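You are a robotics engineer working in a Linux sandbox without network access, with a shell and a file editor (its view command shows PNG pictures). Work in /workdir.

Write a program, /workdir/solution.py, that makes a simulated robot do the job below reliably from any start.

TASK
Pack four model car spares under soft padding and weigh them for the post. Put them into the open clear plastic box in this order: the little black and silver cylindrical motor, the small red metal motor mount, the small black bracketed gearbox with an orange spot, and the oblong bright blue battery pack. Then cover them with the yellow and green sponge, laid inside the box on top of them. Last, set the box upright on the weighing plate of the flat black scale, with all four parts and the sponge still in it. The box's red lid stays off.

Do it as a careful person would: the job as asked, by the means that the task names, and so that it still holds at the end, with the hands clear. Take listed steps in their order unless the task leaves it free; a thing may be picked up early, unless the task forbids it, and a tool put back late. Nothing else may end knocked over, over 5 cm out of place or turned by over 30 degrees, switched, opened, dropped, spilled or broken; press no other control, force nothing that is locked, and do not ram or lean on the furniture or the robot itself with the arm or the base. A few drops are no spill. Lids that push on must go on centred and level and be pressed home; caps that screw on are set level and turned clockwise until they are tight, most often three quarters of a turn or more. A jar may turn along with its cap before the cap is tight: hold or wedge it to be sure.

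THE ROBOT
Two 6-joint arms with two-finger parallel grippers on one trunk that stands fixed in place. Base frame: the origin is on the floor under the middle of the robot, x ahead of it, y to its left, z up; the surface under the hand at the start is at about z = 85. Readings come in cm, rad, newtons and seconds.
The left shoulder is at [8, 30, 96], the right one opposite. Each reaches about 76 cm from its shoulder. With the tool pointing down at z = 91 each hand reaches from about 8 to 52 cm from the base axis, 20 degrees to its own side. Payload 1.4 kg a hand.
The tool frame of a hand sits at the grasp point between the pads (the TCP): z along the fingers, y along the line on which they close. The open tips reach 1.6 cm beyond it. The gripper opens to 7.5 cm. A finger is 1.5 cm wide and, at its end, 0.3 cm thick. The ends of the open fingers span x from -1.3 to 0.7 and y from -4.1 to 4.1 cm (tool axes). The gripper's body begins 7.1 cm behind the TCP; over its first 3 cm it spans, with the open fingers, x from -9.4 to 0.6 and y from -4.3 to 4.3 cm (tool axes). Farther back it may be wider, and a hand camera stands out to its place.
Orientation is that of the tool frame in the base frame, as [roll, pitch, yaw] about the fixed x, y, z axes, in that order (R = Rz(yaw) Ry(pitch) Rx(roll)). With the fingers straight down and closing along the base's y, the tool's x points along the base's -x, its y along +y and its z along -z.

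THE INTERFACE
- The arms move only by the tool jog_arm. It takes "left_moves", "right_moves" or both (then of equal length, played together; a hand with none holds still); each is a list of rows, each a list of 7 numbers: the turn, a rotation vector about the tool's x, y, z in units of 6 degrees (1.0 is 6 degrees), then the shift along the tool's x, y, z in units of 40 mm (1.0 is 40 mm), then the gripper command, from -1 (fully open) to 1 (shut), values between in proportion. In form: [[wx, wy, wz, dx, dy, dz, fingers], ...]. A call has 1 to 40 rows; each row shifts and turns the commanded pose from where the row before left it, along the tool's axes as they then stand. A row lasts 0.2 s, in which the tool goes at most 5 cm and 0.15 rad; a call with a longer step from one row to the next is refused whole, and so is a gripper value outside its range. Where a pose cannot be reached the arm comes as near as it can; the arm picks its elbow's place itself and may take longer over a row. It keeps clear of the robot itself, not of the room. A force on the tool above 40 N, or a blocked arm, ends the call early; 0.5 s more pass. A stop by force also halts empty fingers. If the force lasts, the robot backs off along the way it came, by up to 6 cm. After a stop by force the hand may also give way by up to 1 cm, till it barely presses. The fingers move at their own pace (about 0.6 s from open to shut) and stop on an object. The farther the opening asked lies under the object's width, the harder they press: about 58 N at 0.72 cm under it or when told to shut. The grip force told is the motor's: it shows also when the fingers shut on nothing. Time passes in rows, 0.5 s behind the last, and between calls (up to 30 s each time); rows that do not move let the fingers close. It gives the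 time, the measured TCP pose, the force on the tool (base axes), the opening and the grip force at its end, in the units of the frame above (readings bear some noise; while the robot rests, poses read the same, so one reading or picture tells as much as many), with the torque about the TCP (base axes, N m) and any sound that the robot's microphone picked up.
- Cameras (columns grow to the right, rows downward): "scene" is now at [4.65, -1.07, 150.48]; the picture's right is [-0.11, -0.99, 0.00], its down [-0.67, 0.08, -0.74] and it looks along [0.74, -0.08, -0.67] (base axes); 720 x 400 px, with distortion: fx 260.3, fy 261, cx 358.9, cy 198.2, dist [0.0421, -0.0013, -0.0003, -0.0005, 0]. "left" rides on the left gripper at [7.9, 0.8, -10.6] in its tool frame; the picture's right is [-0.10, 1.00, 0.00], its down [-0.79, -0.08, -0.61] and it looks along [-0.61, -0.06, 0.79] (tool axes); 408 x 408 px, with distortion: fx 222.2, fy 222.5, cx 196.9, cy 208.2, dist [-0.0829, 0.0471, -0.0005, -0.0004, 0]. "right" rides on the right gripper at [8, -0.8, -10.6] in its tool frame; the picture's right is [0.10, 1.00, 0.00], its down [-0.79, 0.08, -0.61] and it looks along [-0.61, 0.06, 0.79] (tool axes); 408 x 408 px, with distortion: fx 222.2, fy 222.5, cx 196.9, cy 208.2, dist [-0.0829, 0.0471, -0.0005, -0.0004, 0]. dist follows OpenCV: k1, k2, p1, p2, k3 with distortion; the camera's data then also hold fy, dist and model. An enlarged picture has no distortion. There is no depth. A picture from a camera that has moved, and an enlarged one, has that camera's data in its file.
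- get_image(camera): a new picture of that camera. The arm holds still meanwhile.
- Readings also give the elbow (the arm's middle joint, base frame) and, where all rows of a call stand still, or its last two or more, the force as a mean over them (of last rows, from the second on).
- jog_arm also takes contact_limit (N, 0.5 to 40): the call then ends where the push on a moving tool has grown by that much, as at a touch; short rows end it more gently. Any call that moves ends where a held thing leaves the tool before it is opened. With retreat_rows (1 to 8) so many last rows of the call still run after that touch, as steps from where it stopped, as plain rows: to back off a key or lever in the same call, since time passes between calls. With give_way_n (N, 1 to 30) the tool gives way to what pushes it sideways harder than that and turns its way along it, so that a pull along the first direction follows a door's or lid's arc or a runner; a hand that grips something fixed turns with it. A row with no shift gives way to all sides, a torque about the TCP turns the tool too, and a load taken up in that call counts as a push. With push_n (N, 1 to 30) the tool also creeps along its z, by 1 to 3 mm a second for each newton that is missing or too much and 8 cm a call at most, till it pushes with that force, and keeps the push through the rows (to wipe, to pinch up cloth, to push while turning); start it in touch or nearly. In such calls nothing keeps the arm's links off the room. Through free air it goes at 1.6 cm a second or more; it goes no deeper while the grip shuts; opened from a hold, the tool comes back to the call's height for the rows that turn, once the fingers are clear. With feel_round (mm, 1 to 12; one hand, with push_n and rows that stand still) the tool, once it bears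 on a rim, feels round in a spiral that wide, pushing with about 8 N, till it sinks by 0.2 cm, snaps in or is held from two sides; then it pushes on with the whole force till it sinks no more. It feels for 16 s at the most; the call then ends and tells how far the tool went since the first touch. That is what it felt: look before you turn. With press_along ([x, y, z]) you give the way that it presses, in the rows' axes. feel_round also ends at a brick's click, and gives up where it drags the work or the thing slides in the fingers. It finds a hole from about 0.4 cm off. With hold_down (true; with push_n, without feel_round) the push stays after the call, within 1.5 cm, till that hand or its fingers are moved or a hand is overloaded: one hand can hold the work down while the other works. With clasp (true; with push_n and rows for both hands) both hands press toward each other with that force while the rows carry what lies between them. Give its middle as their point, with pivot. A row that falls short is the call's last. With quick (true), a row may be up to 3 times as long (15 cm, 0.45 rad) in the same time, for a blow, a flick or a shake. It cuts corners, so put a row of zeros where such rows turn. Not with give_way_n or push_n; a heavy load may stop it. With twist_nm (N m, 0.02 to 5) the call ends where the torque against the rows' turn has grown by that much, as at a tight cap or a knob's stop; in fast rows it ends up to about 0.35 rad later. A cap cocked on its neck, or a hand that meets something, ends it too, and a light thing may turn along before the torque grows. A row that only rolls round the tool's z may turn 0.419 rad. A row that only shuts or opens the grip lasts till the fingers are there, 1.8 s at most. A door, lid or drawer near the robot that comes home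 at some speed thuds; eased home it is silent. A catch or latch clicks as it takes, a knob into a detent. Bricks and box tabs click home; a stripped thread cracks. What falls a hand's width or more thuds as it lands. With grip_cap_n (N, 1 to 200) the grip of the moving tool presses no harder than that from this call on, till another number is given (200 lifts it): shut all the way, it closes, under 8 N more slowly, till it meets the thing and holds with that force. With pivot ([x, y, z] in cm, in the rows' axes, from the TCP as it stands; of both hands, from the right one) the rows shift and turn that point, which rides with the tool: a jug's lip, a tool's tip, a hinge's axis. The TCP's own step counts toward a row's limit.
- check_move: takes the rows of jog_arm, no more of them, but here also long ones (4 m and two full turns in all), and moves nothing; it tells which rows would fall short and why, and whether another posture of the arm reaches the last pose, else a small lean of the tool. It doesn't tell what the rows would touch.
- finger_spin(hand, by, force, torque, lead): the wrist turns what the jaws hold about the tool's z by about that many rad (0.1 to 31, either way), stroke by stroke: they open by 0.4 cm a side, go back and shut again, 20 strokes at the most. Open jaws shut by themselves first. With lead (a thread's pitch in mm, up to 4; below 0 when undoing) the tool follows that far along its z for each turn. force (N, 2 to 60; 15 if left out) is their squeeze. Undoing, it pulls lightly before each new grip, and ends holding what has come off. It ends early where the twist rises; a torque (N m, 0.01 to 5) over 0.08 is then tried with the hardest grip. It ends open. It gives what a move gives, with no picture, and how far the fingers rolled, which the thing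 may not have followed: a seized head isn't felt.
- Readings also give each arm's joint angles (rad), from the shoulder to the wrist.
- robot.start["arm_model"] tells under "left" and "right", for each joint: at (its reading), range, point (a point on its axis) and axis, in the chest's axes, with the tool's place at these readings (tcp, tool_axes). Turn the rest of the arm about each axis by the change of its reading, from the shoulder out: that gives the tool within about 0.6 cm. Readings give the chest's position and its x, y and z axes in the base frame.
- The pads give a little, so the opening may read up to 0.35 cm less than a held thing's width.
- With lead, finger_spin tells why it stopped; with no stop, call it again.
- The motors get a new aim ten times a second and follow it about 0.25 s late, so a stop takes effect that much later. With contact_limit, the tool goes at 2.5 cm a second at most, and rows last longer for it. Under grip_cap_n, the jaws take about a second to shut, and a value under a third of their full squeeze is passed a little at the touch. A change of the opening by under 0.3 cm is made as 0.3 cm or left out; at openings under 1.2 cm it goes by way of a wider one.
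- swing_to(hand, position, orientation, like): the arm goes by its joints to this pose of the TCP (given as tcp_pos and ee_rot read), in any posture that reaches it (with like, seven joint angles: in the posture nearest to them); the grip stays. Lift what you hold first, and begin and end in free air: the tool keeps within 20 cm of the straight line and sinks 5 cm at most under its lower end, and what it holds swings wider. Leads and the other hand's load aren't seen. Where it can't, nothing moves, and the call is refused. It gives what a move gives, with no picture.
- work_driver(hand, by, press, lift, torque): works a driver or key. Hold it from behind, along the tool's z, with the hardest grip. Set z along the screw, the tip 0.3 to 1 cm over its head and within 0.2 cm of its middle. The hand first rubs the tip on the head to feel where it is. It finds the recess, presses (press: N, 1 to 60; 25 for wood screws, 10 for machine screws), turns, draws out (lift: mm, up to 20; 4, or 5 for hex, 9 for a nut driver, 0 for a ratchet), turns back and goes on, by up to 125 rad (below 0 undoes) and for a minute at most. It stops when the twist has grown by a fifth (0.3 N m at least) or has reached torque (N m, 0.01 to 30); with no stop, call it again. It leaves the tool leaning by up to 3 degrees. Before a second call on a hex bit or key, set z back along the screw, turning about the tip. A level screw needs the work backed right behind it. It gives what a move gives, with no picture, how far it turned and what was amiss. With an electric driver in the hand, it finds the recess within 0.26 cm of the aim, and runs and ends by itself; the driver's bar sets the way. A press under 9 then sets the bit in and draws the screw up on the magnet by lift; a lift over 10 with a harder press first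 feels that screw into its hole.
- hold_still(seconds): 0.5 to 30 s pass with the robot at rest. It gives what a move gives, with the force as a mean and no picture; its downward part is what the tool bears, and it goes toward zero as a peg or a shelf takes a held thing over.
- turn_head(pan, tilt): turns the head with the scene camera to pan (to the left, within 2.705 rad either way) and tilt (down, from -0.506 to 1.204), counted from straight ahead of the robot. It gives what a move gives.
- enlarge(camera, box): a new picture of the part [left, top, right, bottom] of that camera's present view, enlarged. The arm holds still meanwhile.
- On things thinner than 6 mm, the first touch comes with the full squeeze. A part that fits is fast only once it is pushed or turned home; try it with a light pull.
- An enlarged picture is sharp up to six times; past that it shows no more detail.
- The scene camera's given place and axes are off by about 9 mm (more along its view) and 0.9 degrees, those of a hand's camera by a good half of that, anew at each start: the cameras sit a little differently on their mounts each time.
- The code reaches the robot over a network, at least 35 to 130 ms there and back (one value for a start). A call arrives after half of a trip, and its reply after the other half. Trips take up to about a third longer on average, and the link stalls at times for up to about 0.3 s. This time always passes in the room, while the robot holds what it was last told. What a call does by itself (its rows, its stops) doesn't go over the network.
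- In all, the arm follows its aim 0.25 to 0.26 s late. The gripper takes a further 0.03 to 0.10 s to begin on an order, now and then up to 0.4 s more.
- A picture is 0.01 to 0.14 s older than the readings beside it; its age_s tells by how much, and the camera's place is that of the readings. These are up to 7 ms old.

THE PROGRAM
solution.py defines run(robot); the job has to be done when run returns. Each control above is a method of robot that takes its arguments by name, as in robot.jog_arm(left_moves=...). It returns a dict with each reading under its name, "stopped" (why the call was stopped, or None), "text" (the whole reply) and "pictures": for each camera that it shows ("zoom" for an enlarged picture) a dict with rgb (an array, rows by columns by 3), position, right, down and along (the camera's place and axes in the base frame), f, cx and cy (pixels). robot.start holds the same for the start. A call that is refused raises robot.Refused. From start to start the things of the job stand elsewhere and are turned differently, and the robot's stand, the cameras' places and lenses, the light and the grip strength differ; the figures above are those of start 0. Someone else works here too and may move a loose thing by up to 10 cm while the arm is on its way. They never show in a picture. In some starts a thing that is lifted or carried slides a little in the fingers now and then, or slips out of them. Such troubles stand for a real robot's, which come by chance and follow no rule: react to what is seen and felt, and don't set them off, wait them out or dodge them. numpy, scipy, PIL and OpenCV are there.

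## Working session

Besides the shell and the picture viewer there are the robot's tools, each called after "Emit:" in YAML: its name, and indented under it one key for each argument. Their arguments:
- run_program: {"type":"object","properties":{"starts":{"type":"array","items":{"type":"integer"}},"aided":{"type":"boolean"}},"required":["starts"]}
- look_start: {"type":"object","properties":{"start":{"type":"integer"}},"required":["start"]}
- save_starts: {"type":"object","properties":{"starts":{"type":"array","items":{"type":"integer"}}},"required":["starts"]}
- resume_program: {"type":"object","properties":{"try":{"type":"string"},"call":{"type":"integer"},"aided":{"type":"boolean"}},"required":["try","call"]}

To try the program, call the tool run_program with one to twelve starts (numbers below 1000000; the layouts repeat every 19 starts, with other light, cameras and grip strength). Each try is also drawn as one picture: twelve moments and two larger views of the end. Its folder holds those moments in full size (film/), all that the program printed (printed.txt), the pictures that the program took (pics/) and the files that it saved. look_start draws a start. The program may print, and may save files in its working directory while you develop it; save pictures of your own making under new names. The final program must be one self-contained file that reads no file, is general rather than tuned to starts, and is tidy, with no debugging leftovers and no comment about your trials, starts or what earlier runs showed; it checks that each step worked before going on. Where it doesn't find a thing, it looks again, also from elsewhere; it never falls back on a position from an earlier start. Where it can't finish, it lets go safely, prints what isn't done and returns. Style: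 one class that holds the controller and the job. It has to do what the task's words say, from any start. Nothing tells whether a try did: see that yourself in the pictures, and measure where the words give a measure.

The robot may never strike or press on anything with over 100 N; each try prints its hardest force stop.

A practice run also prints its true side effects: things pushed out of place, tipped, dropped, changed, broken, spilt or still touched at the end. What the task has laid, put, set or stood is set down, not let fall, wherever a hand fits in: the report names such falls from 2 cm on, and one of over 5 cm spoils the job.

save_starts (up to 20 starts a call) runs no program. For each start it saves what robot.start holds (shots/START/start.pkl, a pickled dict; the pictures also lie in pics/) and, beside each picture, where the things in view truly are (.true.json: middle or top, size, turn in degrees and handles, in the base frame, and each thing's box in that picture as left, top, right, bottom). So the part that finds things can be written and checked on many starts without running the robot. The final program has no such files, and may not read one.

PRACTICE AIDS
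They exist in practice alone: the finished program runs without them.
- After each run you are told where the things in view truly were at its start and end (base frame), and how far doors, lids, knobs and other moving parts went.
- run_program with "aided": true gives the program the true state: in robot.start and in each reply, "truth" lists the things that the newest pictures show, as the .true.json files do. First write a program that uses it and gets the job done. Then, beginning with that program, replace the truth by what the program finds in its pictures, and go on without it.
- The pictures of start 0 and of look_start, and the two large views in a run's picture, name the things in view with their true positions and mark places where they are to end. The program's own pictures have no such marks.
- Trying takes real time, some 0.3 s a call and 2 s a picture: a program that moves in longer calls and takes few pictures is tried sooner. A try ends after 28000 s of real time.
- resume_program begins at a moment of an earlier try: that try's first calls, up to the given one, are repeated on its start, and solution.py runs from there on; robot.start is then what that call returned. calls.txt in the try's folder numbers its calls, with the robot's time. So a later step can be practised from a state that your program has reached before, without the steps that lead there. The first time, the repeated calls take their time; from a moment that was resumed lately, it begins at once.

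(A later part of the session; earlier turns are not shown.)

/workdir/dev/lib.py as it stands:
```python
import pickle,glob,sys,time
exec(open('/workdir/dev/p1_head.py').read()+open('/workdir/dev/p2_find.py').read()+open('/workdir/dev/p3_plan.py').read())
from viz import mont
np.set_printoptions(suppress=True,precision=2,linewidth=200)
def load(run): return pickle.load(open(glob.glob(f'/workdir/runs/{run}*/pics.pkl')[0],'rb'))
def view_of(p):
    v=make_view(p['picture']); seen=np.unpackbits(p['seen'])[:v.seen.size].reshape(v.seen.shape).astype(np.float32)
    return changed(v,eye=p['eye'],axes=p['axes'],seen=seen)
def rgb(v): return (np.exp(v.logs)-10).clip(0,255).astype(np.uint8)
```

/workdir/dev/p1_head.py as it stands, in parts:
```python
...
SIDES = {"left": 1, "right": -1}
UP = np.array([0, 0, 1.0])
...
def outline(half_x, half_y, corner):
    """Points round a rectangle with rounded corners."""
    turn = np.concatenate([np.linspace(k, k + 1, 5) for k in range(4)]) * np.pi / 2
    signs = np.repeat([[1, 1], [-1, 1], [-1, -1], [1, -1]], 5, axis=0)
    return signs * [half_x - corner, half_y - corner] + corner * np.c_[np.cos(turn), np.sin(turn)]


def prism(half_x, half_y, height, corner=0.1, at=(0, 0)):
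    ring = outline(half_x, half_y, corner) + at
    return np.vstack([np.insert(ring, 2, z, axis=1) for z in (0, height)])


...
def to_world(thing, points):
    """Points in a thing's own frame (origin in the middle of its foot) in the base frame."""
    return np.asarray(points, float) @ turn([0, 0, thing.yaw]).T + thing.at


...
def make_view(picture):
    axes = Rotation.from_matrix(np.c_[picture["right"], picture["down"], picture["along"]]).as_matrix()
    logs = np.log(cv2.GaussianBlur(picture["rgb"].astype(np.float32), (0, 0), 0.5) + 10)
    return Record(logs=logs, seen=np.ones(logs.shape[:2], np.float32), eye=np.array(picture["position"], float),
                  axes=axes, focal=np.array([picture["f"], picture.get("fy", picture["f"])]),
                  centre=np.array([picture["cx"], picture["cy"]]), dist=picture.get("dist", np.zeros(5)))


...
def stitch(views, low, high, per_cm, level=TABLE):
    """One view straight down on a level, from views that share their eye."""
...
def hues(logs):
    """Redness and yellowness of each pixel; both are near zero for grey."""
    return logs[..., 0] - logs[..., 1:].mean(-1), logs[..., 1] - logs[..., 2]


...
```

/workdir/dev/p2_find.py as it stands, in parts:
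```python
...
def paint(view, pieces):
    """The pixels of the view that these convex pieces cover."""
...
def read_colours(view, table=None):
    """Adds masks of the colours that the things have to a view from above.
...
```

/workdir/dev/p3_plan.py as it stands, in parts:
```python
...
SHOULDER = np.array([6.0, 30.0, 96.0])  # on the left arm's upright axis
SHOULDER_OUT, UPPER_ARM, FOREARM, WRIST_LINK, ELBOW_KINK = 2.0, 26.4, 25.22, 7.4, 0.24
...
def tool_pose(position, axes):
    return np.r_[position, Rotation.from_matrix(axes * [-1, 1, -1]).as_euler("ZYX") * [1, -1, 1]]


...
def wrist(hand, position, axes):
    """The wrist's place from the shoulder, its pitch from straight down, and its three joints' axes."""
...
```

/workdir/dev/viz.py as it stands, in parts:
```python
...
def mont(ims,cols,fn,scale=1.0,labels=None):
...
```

View /tmp/a.png

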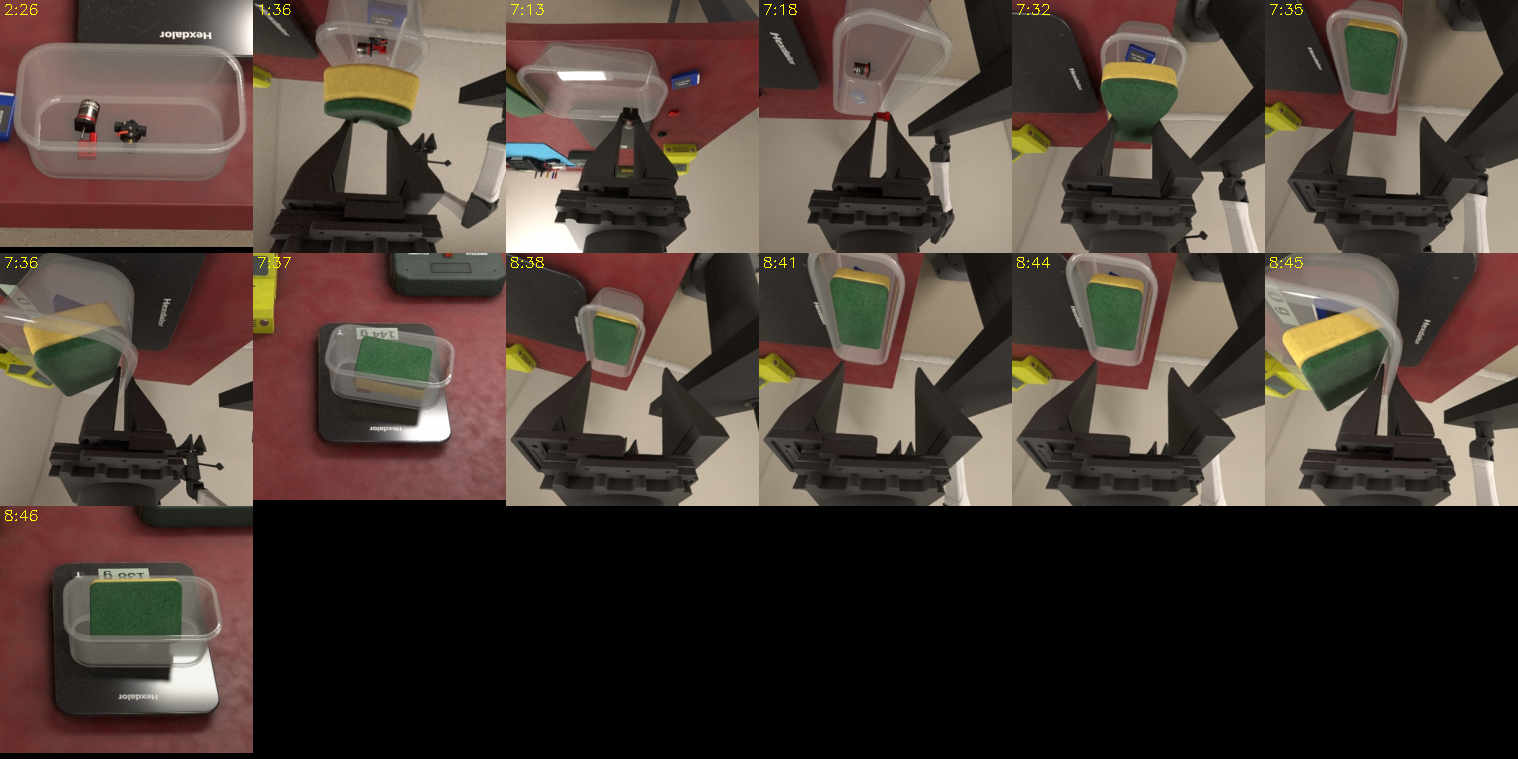

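```bash
cd /workdir/dev; cat > t10.py <<'E'
exec(open('lib.py').read())
import re
def jac(hand,position,axes):
    place,pitch,j=wrist(hand,position,axes); outv=place*[1,1,0]/np.linalg.norm(place[:2])
    out=np.linalg.norm(place[:2])-2-7.4*np.sin(pitch); up=place[2]+7.4*np.cos(pitch)
    bend=np.arccos(np.clip((out**2+up**2-UPPER_ARM**2-FOREARM**2)/(2*UPPER_ARM*FOREARM),-1,1))
    lift=np.arctan2(out,up)-np.arctan2(FOREARM*np.sin(bend),UPPER_ARM+FOREARM*np.cos(bend))
    pts=np.array([0*UP,2*outv,2*outv+UPPER_ARM*(outv*np.sin(lift)+UP*np.cos(lift)),(2+out)*outv+up*UP,place,place])+hand.shoulder
    ax=np.array([UP,j[:,0],j[:,0],j[:,0],j[:,1],j[:,2]])
    return np.vstack([np.cross(ax,position-pts).T,ax.T]),pts
def data(run):
    d=glob.glob(f'../runs/{run}*')[0]; P=load(run); log=open(d+'/dev.log').read()
    n=int(d.split('start')[1]); st=pickle.load(open(f'../shots/{n%19}/start.pkl','rb'))
    line=[l for l in log.split('\n') if ' head [' in l][0]; arr=[np.array([float(x) for x in a.split(',')]) for a in re.findall(r'array\(\[([^\]]*)\]',line)]
    lens={'left':arr[0],'right':arr[3]}; out={'left':[],'right':[]}
    for m in re.finditer(r'register -> <n(\d+) [^\n]*\n[^\n]*pic (\d+) look',log):
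        p=P[int(m[2])]; h='left' if p['tag'][4]=='l' else 'right'
        if int(m[1])<60: continue
        v0=make_view(st['pictures'][h]); R0=Rotation.from_euler('xyz',st[h+'_ee_rot']).as_matrix(); me=R0.T@(v0.eye-st[h+'_tcp_pos']); ma=R0.T@v0.axes
        v=make_view(p['picture']); R=v.axes@ma.T; pos=v.eye-R@me
        Rt=p['axes']@ma.T; pt=p['eye']-Rt@(me+lens[h])
        out[h].append((pos,R,np.r_[pt-pos,Rotation.from_matrix(Rt@R.T).as_rotvec()]))
    return out
if __name__=='__main__':
  for model in ('wrist','joints','joints+base','joints+base+tool','joints+base+tool+grav'):
    E=[]
    for run in sys.argv[1:]:
        for h,D in data(run).items():
            if len(D)<5: continue
            hand=Record(shoulder=SHOULDER*[1,SIDES[h],1]); A=[]
            for pos,R,e in D:
                J,pts=jac(hand,pos,R); cols=[]
                if model=='wrist': cols=[np.vstack([np.zeros((3,3)),J[3:,3:]])*0.08,np.eye(6)[:,:3]*0.5]
                else: cols=[J*[.02,.03,.05,.08,.08,.08]]
                if 'base' in model: cols+=[np.eye(6)[:,:3]*0.4,np.vstack([np.cross(np.eye(3),pos-[55,0,85]).T,np.eye(3)])*0.004]
                if 'tool' in model: cols+=[np.vstack([R,np.zeros((3,3))])*0.15,np.vstack([np.zeros((3,3)),R])*0.01]
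                if 'grav' in model: cols+=[J[:,1:4]*(np.linalg.norm((pos-pts[1:4])[:,:2],axis=1)-[45,25,10])*0.0005]
                A.append(np.hstack(cols))
            W=1/np.array([.12]*3+[.004]*3)
            for i in range(len(D)):
                k=[j for j in range(len(D)) if np.linalg.norm(D[j][0]-D[i][0])>8]
                M=np.vstack([A[j]*W[:,None] for j in k]); y=np.concatenate([D[j][2]*W for j in k])
                x=np.linalg.solve(M.T@M+np.eye(M.shape[1]),M.T@y); E.append(D[i][2]-A[i]@x)
            if model=='joints+base': print(run,h,len(D),np.degrees(x[:6]*[.02,.03,.05,.08,.08,.08]),x[6:9]*.4)
    E=np.array(E); print(model,'rms',np.sqrt((E[:,:3]**2).mean(0)),np.degrees(np.sqrt((E[:,3:]**2).mean(0))),'max',np.abs(E[:,:3]).max(0))
E
python t10.py 006_start2 007_start2 007_start1 007_start7 007_start8
```

```text
wrist rms [0.29 0.41 0.16] [0.33 0.29 0.17] max [0.44 0.7  0.34]
joints rms [0.41 0.34 0.17] [0.38 0.26 0.16] max [0.75 0.8  0.38]
006_start2 left 12 [-0.57  1.07 -1.14  2.49  1.64  2.71] [ 0.5  -0.55 -0.05]
007_start2 left 6 [-0.62  1.24 -1.64  2.83  1.65  2.58] [ 0.39 -0.57 -0.09]
007_start1 left 9 [ 0.75  0.83 -1.54  0.53 -1.43 -2.81] [-0.25 -0.35 -0.25]
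007_start8 left 6 [0.3  0.23 0.78 1.11 2.15 1.54] [ 0.11 -0.21  0.5 ]
joints+base rms [0.26 0.28 0.11] [0.26 0.17 0.16] max [0.6  0.54 0.28]
joints+base+tool rms [0.27 0.28 0.09] [0.3  0.19 0.15] max [0.62 0.52 0.22]
joints+base+tool+grav rms [0.26 0.28 0.08] [0.29 0.18 0.15] max [0.65 0.52 0.24]
```

```bash
cd /workdir/dev; python - <<'E'
exec(open('lib.py').read())
P=load('007_start8'); p=[p for p in P if p['tag']=='zoom100' and p['step']=='sponge'][0]
v=read_colours(stitch([view_of(p)],np.array([28.,-58]),np.array([92.,50]),8),p['table'])
im=rgb(v); im2=im.copy(); im2[v.grey]=(200,200,200); im2[v.blue]=(0,0,255); im2[~v.known]//=3
mont([i.transpose(1,0,2)[::-1,::-1] for i in (im,im2)],2,'/tmp/a.png',0.8)
E
```

```text
(no output)
```

View /tmp/a.png

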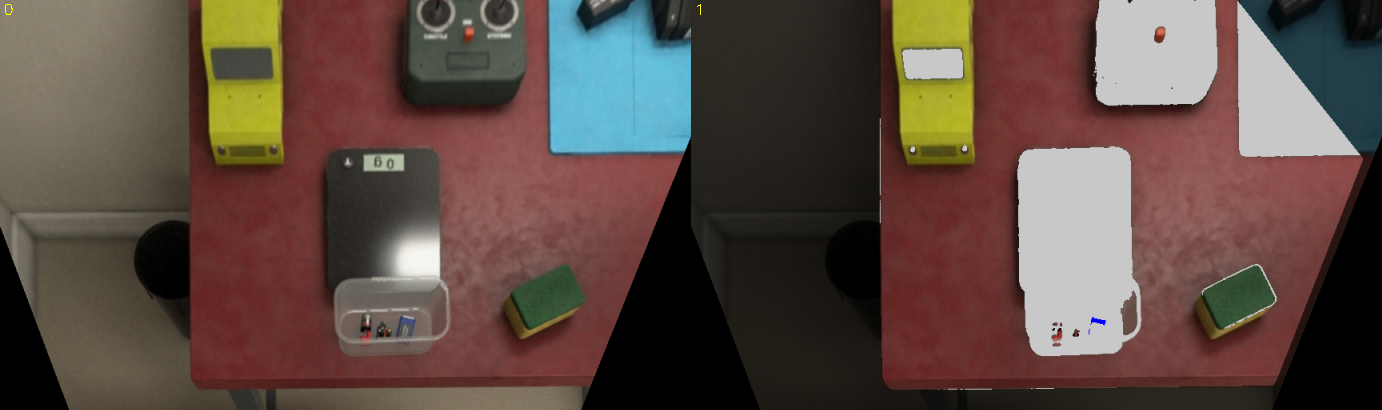

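```bash
cd /workdir/dev; cat > t11.py <<'E'
exec(open('t10.py').read().split("if __name__")[0])
runs=sys.argv[1:]; DD={r:data(r) for r in runs}
def cols(hand,pos,R,terms):
    J,pts=jac(hand,pos,R); Z=np.zeros((3,3)); c=[]
    for t,s in terms.items():
        if t=='wrist': c+=[np.vstack([Z,J[3:,3:]])*s]
        if t=='rot6': c+=[np.vstack([np.zeros((3,6)),J[3:]])*s]
        if t=='joints': c+=[J*np.array([.02,.03,.05,.08,.08,.08])*s]
        if t=='base': c+=[np.eye(6)[:,:3]*s]
        if t=='tool': c+=[np.vstack([R,Z])*s]
        if t=='toolrot': c+=[np.vstack([Z,R])*s]
        if t=='plane': c+=[np.vstack([np.c_[J[3:,1],np.cross(J[3:,1],UP)],np.zeros((3,2))])*s]
        if t=='baserot': c+=[np.vstack([np.cross(np.eye(3),pos-[55,0,85]).T,np.eye(3)])*s]
        if t=='scale': c+=[np.r_[pos-[55,0,85],0,0,0][:,None]*s]
        if t=='affine': c+=[np.kron(np.eye(6)[:,:2],(pos-[55,0,85])[:2])*s]
    return np.hstack(c)
for terms in (dict(wrist=.08,base=.5),dict(wrist=.08,base=.5,tool=.6),dict(joints=1,base=.5,tool=.6),dict(joints=1,base=.5,tool=1.5,toolrot=.01),dict(joints=1,base=.5,tool=.6,affine=.01),dict(joints=1,base=.5,tool=.6,baserot=.01,scale=.01,toolrot=.01),dict(joints=1,base=.5,tool=.2,baserot=.01,toolrot=.01),dict(wrist=.08,base=.5,tool=.6,baserot=.01,toolrot=.01)):
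    E=[];F=[]
    for run in runs:
        for h,D in DD[run].items():
            if len(D)<5: continue
            hand=Record(shoulder=SHOULDER*[1,SIDES[h],1]); A=[cols(hand,pos,R,terms) for pos,R,e in D]; W=1/np.array([.1]*3+[.004]*3)
            def fit(k):
                M=np.vstack([A[j]*W[:,None] for j in k]); y=np.concatenate([D[j][2]*W for j in k]); return np.linalg.solve(M.T@M+np.eye(M.shape[1]),M.T@y)
            for i in range(len(D)): E.append(D[i][2]-A[i]@fit([j for j in range(len(D)) if np.linalg.norm(D[j][0]-D[i][0])>8]))
            x=fit(range(len(D))); F+=[D[i][2]-A[i]@x for i in range(len(D))]
    E=np.array(E);F=np.array(F); print(terms,'\n   loo',np.sqrt((E[:,:3]**2).mean(0)),np.degrees(np.sqrt((E[:,3:]**2).mean(0))),'fit',np.sqrt((F[:,:3]**2).mean(0)),np.degrees(np.sqrt((F[:,3:]**2).mean(0))))
for run in runs[:1]+runs[2:3]:
  for pos,R,e in DD[run]['left']: print(tool_pose(pos,R)*[1,1,1,57.3,57.3,57.3],e[:3],np.degrees(e[3:]))
E
python t11.py 006_start2 007_start2 007_start1 007_start7 007_start8
```

```text
{'wrist': 0.08, 'base': 0.5} 
   loo [0.29 0.41 0.16] [0.33 0.29 0.17] fit [0.19 0.25 0.13] [0.21 0.2  0.14]
{'wrist': 0.08, 'base': 0.5, 'tool': 0.6} 
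   loo [0.44 0.45 0.17] [0.33 0.29 0.17] fit [0.17 0.19 0.14] [0.21 0.2  0.14]
{'joints': 1, 'base': 0.5, 'tool': 0.6} 
   loo [0.31 0.31 0.13] [0.28 0.2  0.16] fit [0.08 0.11 0.08] [0.18 0.14 0.13]
{'joints': 1, 'base': 0.5, 'tool': 1.5, 'toolrot': 0.01} 
   loo [0.36 0.29 0.11] [0.35 0.23 0.15] fit [0.07 0.1  0.07] [0.15 0.11 0.12]
{'joints': 1, 'base': 0.5, 'tool': 0.6, 'affine': 0.01} 
   loo [0.26 0.23 0.11] [0.28 0.19 0.15] fit [0.04 0.06 0.06] [0.18 0.12 0.12]
{'joints': 1, 'base': 0.5, 'tool': 0.6, 'baserot': 0.01, 'scale': 0.01, 'toolrot': 0.01} 
   loo [0.23 0.18 0.08] [0.27 0.2  0.15] fit [0.03 0.06 0.04] [0.12 0.1  0.11]
{'joints': 1, 'base': 0.5, 'tool': 0.2, 'baserot': 0.01, 'toolrot': 0.01} 
   loo [0.27 0.28 0.1 ] [0.27 0.23 0.15] fit [0.07 0.1  0.05] [0.13 0.11 0.11]
{'wrist': 0.08, 'base': 0.5, 'tool': 0.6, 'baserot': 0.01, 'toolrot': 0.01} 
   loo [0.38 0.44 0.17] [0.33 0.23 0.15] fit [0.13 0.2  0.11] [0.14 0.12 0.11]
[ 42.81  18.65  95.41 -79.95  27.46   1.2 ] [ 0.24 -0.36 -0.36] [ 2.53  0.68 -2.61]
[43.7  -1.7  95.14  3.58 25.46 -4.87] [ 0.3   0.27 -0.54] [ 4.15  0.67 -2.32]
[43.21 -2.22 95.79  5.52 25.56 -5.17] [ 0.29  0.28 -0.6 ] [ 4.1   0.64 -2.38]
[53.63 18.97 95.61 -6.48 21.94 -3.17] [-0.18 -0.42 -0.4 ] [ 2.95  1.82 -2.29]
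[42.66 -1.67 95.63  2.87 13.96 -3.63] [ 0.25  0.37 -0.48] [ 3.55  0.65 -2.64]
[42.3  -2.59 96.15  2.85 14.04 -4.8 ] [ 0.24  0.36 -0.51] [ 3.59  0.44 -2.63]
[56.4   8.46 93.69  5.92 34.48 -3.99] [-0.12 -0.06 -0.76] [ 4.06  1.46 -1.82]
[42.5  -5.27 95.94  3.65 28.85 -5.26] [ 0.33  0.37 -0.67] [ 4.42  0.36 -2.32]
[41.49 -5.62 95.89  5.76 28.44 -5.93] [ 0.4   0.41 -0.69] [ 4.41  0.54 -2.29]
[42.12  8.09 95.8  -1.12 32.31 -5.53] [ 0.16 -0.04 -0.56] [ 4.18  0.84 -2.08]
[ 42.44  -7.82  95.82   3.86  30.74 -11.55] [ 0.31  0.3  -0.78] [ 4.6   0.01 -2.12]
[ 41.85  -8.17  96.22   3.74  30.67 -12.05] [ 0.34  0.36 -0.85] [ 4.74 -0.27 -1.86]
[47.85 30.99 95.51 -3.02 25.78  1.65] [ 0.2  -0.66 -0.01] [-2.31 -0.47  3.01]
[50.55  9.91 94.66 -2.65 24.61  3.07] [ 0.1  -0.12 -0.19] [-2.    0.1   2.62]
[ 64.47  18.    95.3  -18.26  40.35   3.36] [-0.17 -0.22 -0.16] [-2.49  0.49  2.13]
[48.88  8.28 95.49 -2.97 26.27  7.85] [ 0.15 -0.24 -0.33] [-1.87  0.13  2.72]
[ 60.57  21.17  94.83 -58.81  39.6    3.35] [-0.3  -0.27 -0.04] [-2.02  1.09  2.27]
[ 60.53  21.32  94.88 -57.91  39.02   2.79] [-0.26  0.07 -0.01] [-2.38  1.18  2.48]
[48.99  6.28 95.25 -5.11 33.45  3.79] [ 0.16 -0.14 -0.26] [-2.08  0.37  2.36]
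[ 56.4   33.08  94.49 -55.51  29.21   1.72] [-0.14 -0.26 -0.01] [-2.21  0.52  3.03]
[49.26  3.95 95.19 -5.05 23.84 -2.52] [ 0.08 -0.02 -0.14] [-1.79  0.44  2.6 ]
```

```bash
cd /workdir/dev; cat > t12.py <<'E'
exec(open('lib.py').read())
def floor_masks(views,box):
    view=stitch(views,box.at[:2]-10,box.at[:2]+10,16)
    floor=paint(view,[to_world(box,prism(6.8,3.3,1.6,1.8))])&(view.seen>0)
    open_=paint(view,[to_world(box,np.insert(outline(7.5,3.9,2.0),2,6.0,axis=1))])
    red,yellow=hues(view.logs); light=view.logs[...,1]
    F=np.dstack([light,red,yellow]); out=np.zeros_like(F)
    for zone,gain in ((floor&open_,1),(floor&~open_,1.8)):
        if zone.any(): out[zone]=(F[zone]-np.median(F[zone],0))*gain
    return view,out,floor
ims=[]
for run in ('006','007_start1','007_start7','007_start8'):
    P=load(run); p=[p for p in P if p['tag']=='zoom33' and p['step']=='sponge'][0]
    v,o,fl=floor_masks([view_of(p)],p['things']['box'])
    m=np.zeros_like(rgb(v)); m[fl]=60; m[o[...,0]<-0.25]=255; m[o[...,1]>0.25]=(255,0,0); m[o[...,2]<-0.25]=(0,0,255)
    ims+=[i.transpose(1,0,2)[::-1,::-1][60:250] for i in (rgb(v),(o[...,0]*200+128).clip(0,255).astype(np.uint8)[...,None].repeat(3,2),(o[...,1]*300+128).clip(0,255).astype(np.uint8)[...,None].repeat(3,2),m)]
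mont(ims,4,'/tmp/a.png',1.0)
E
python t12.py
```

```text
(no output)
```

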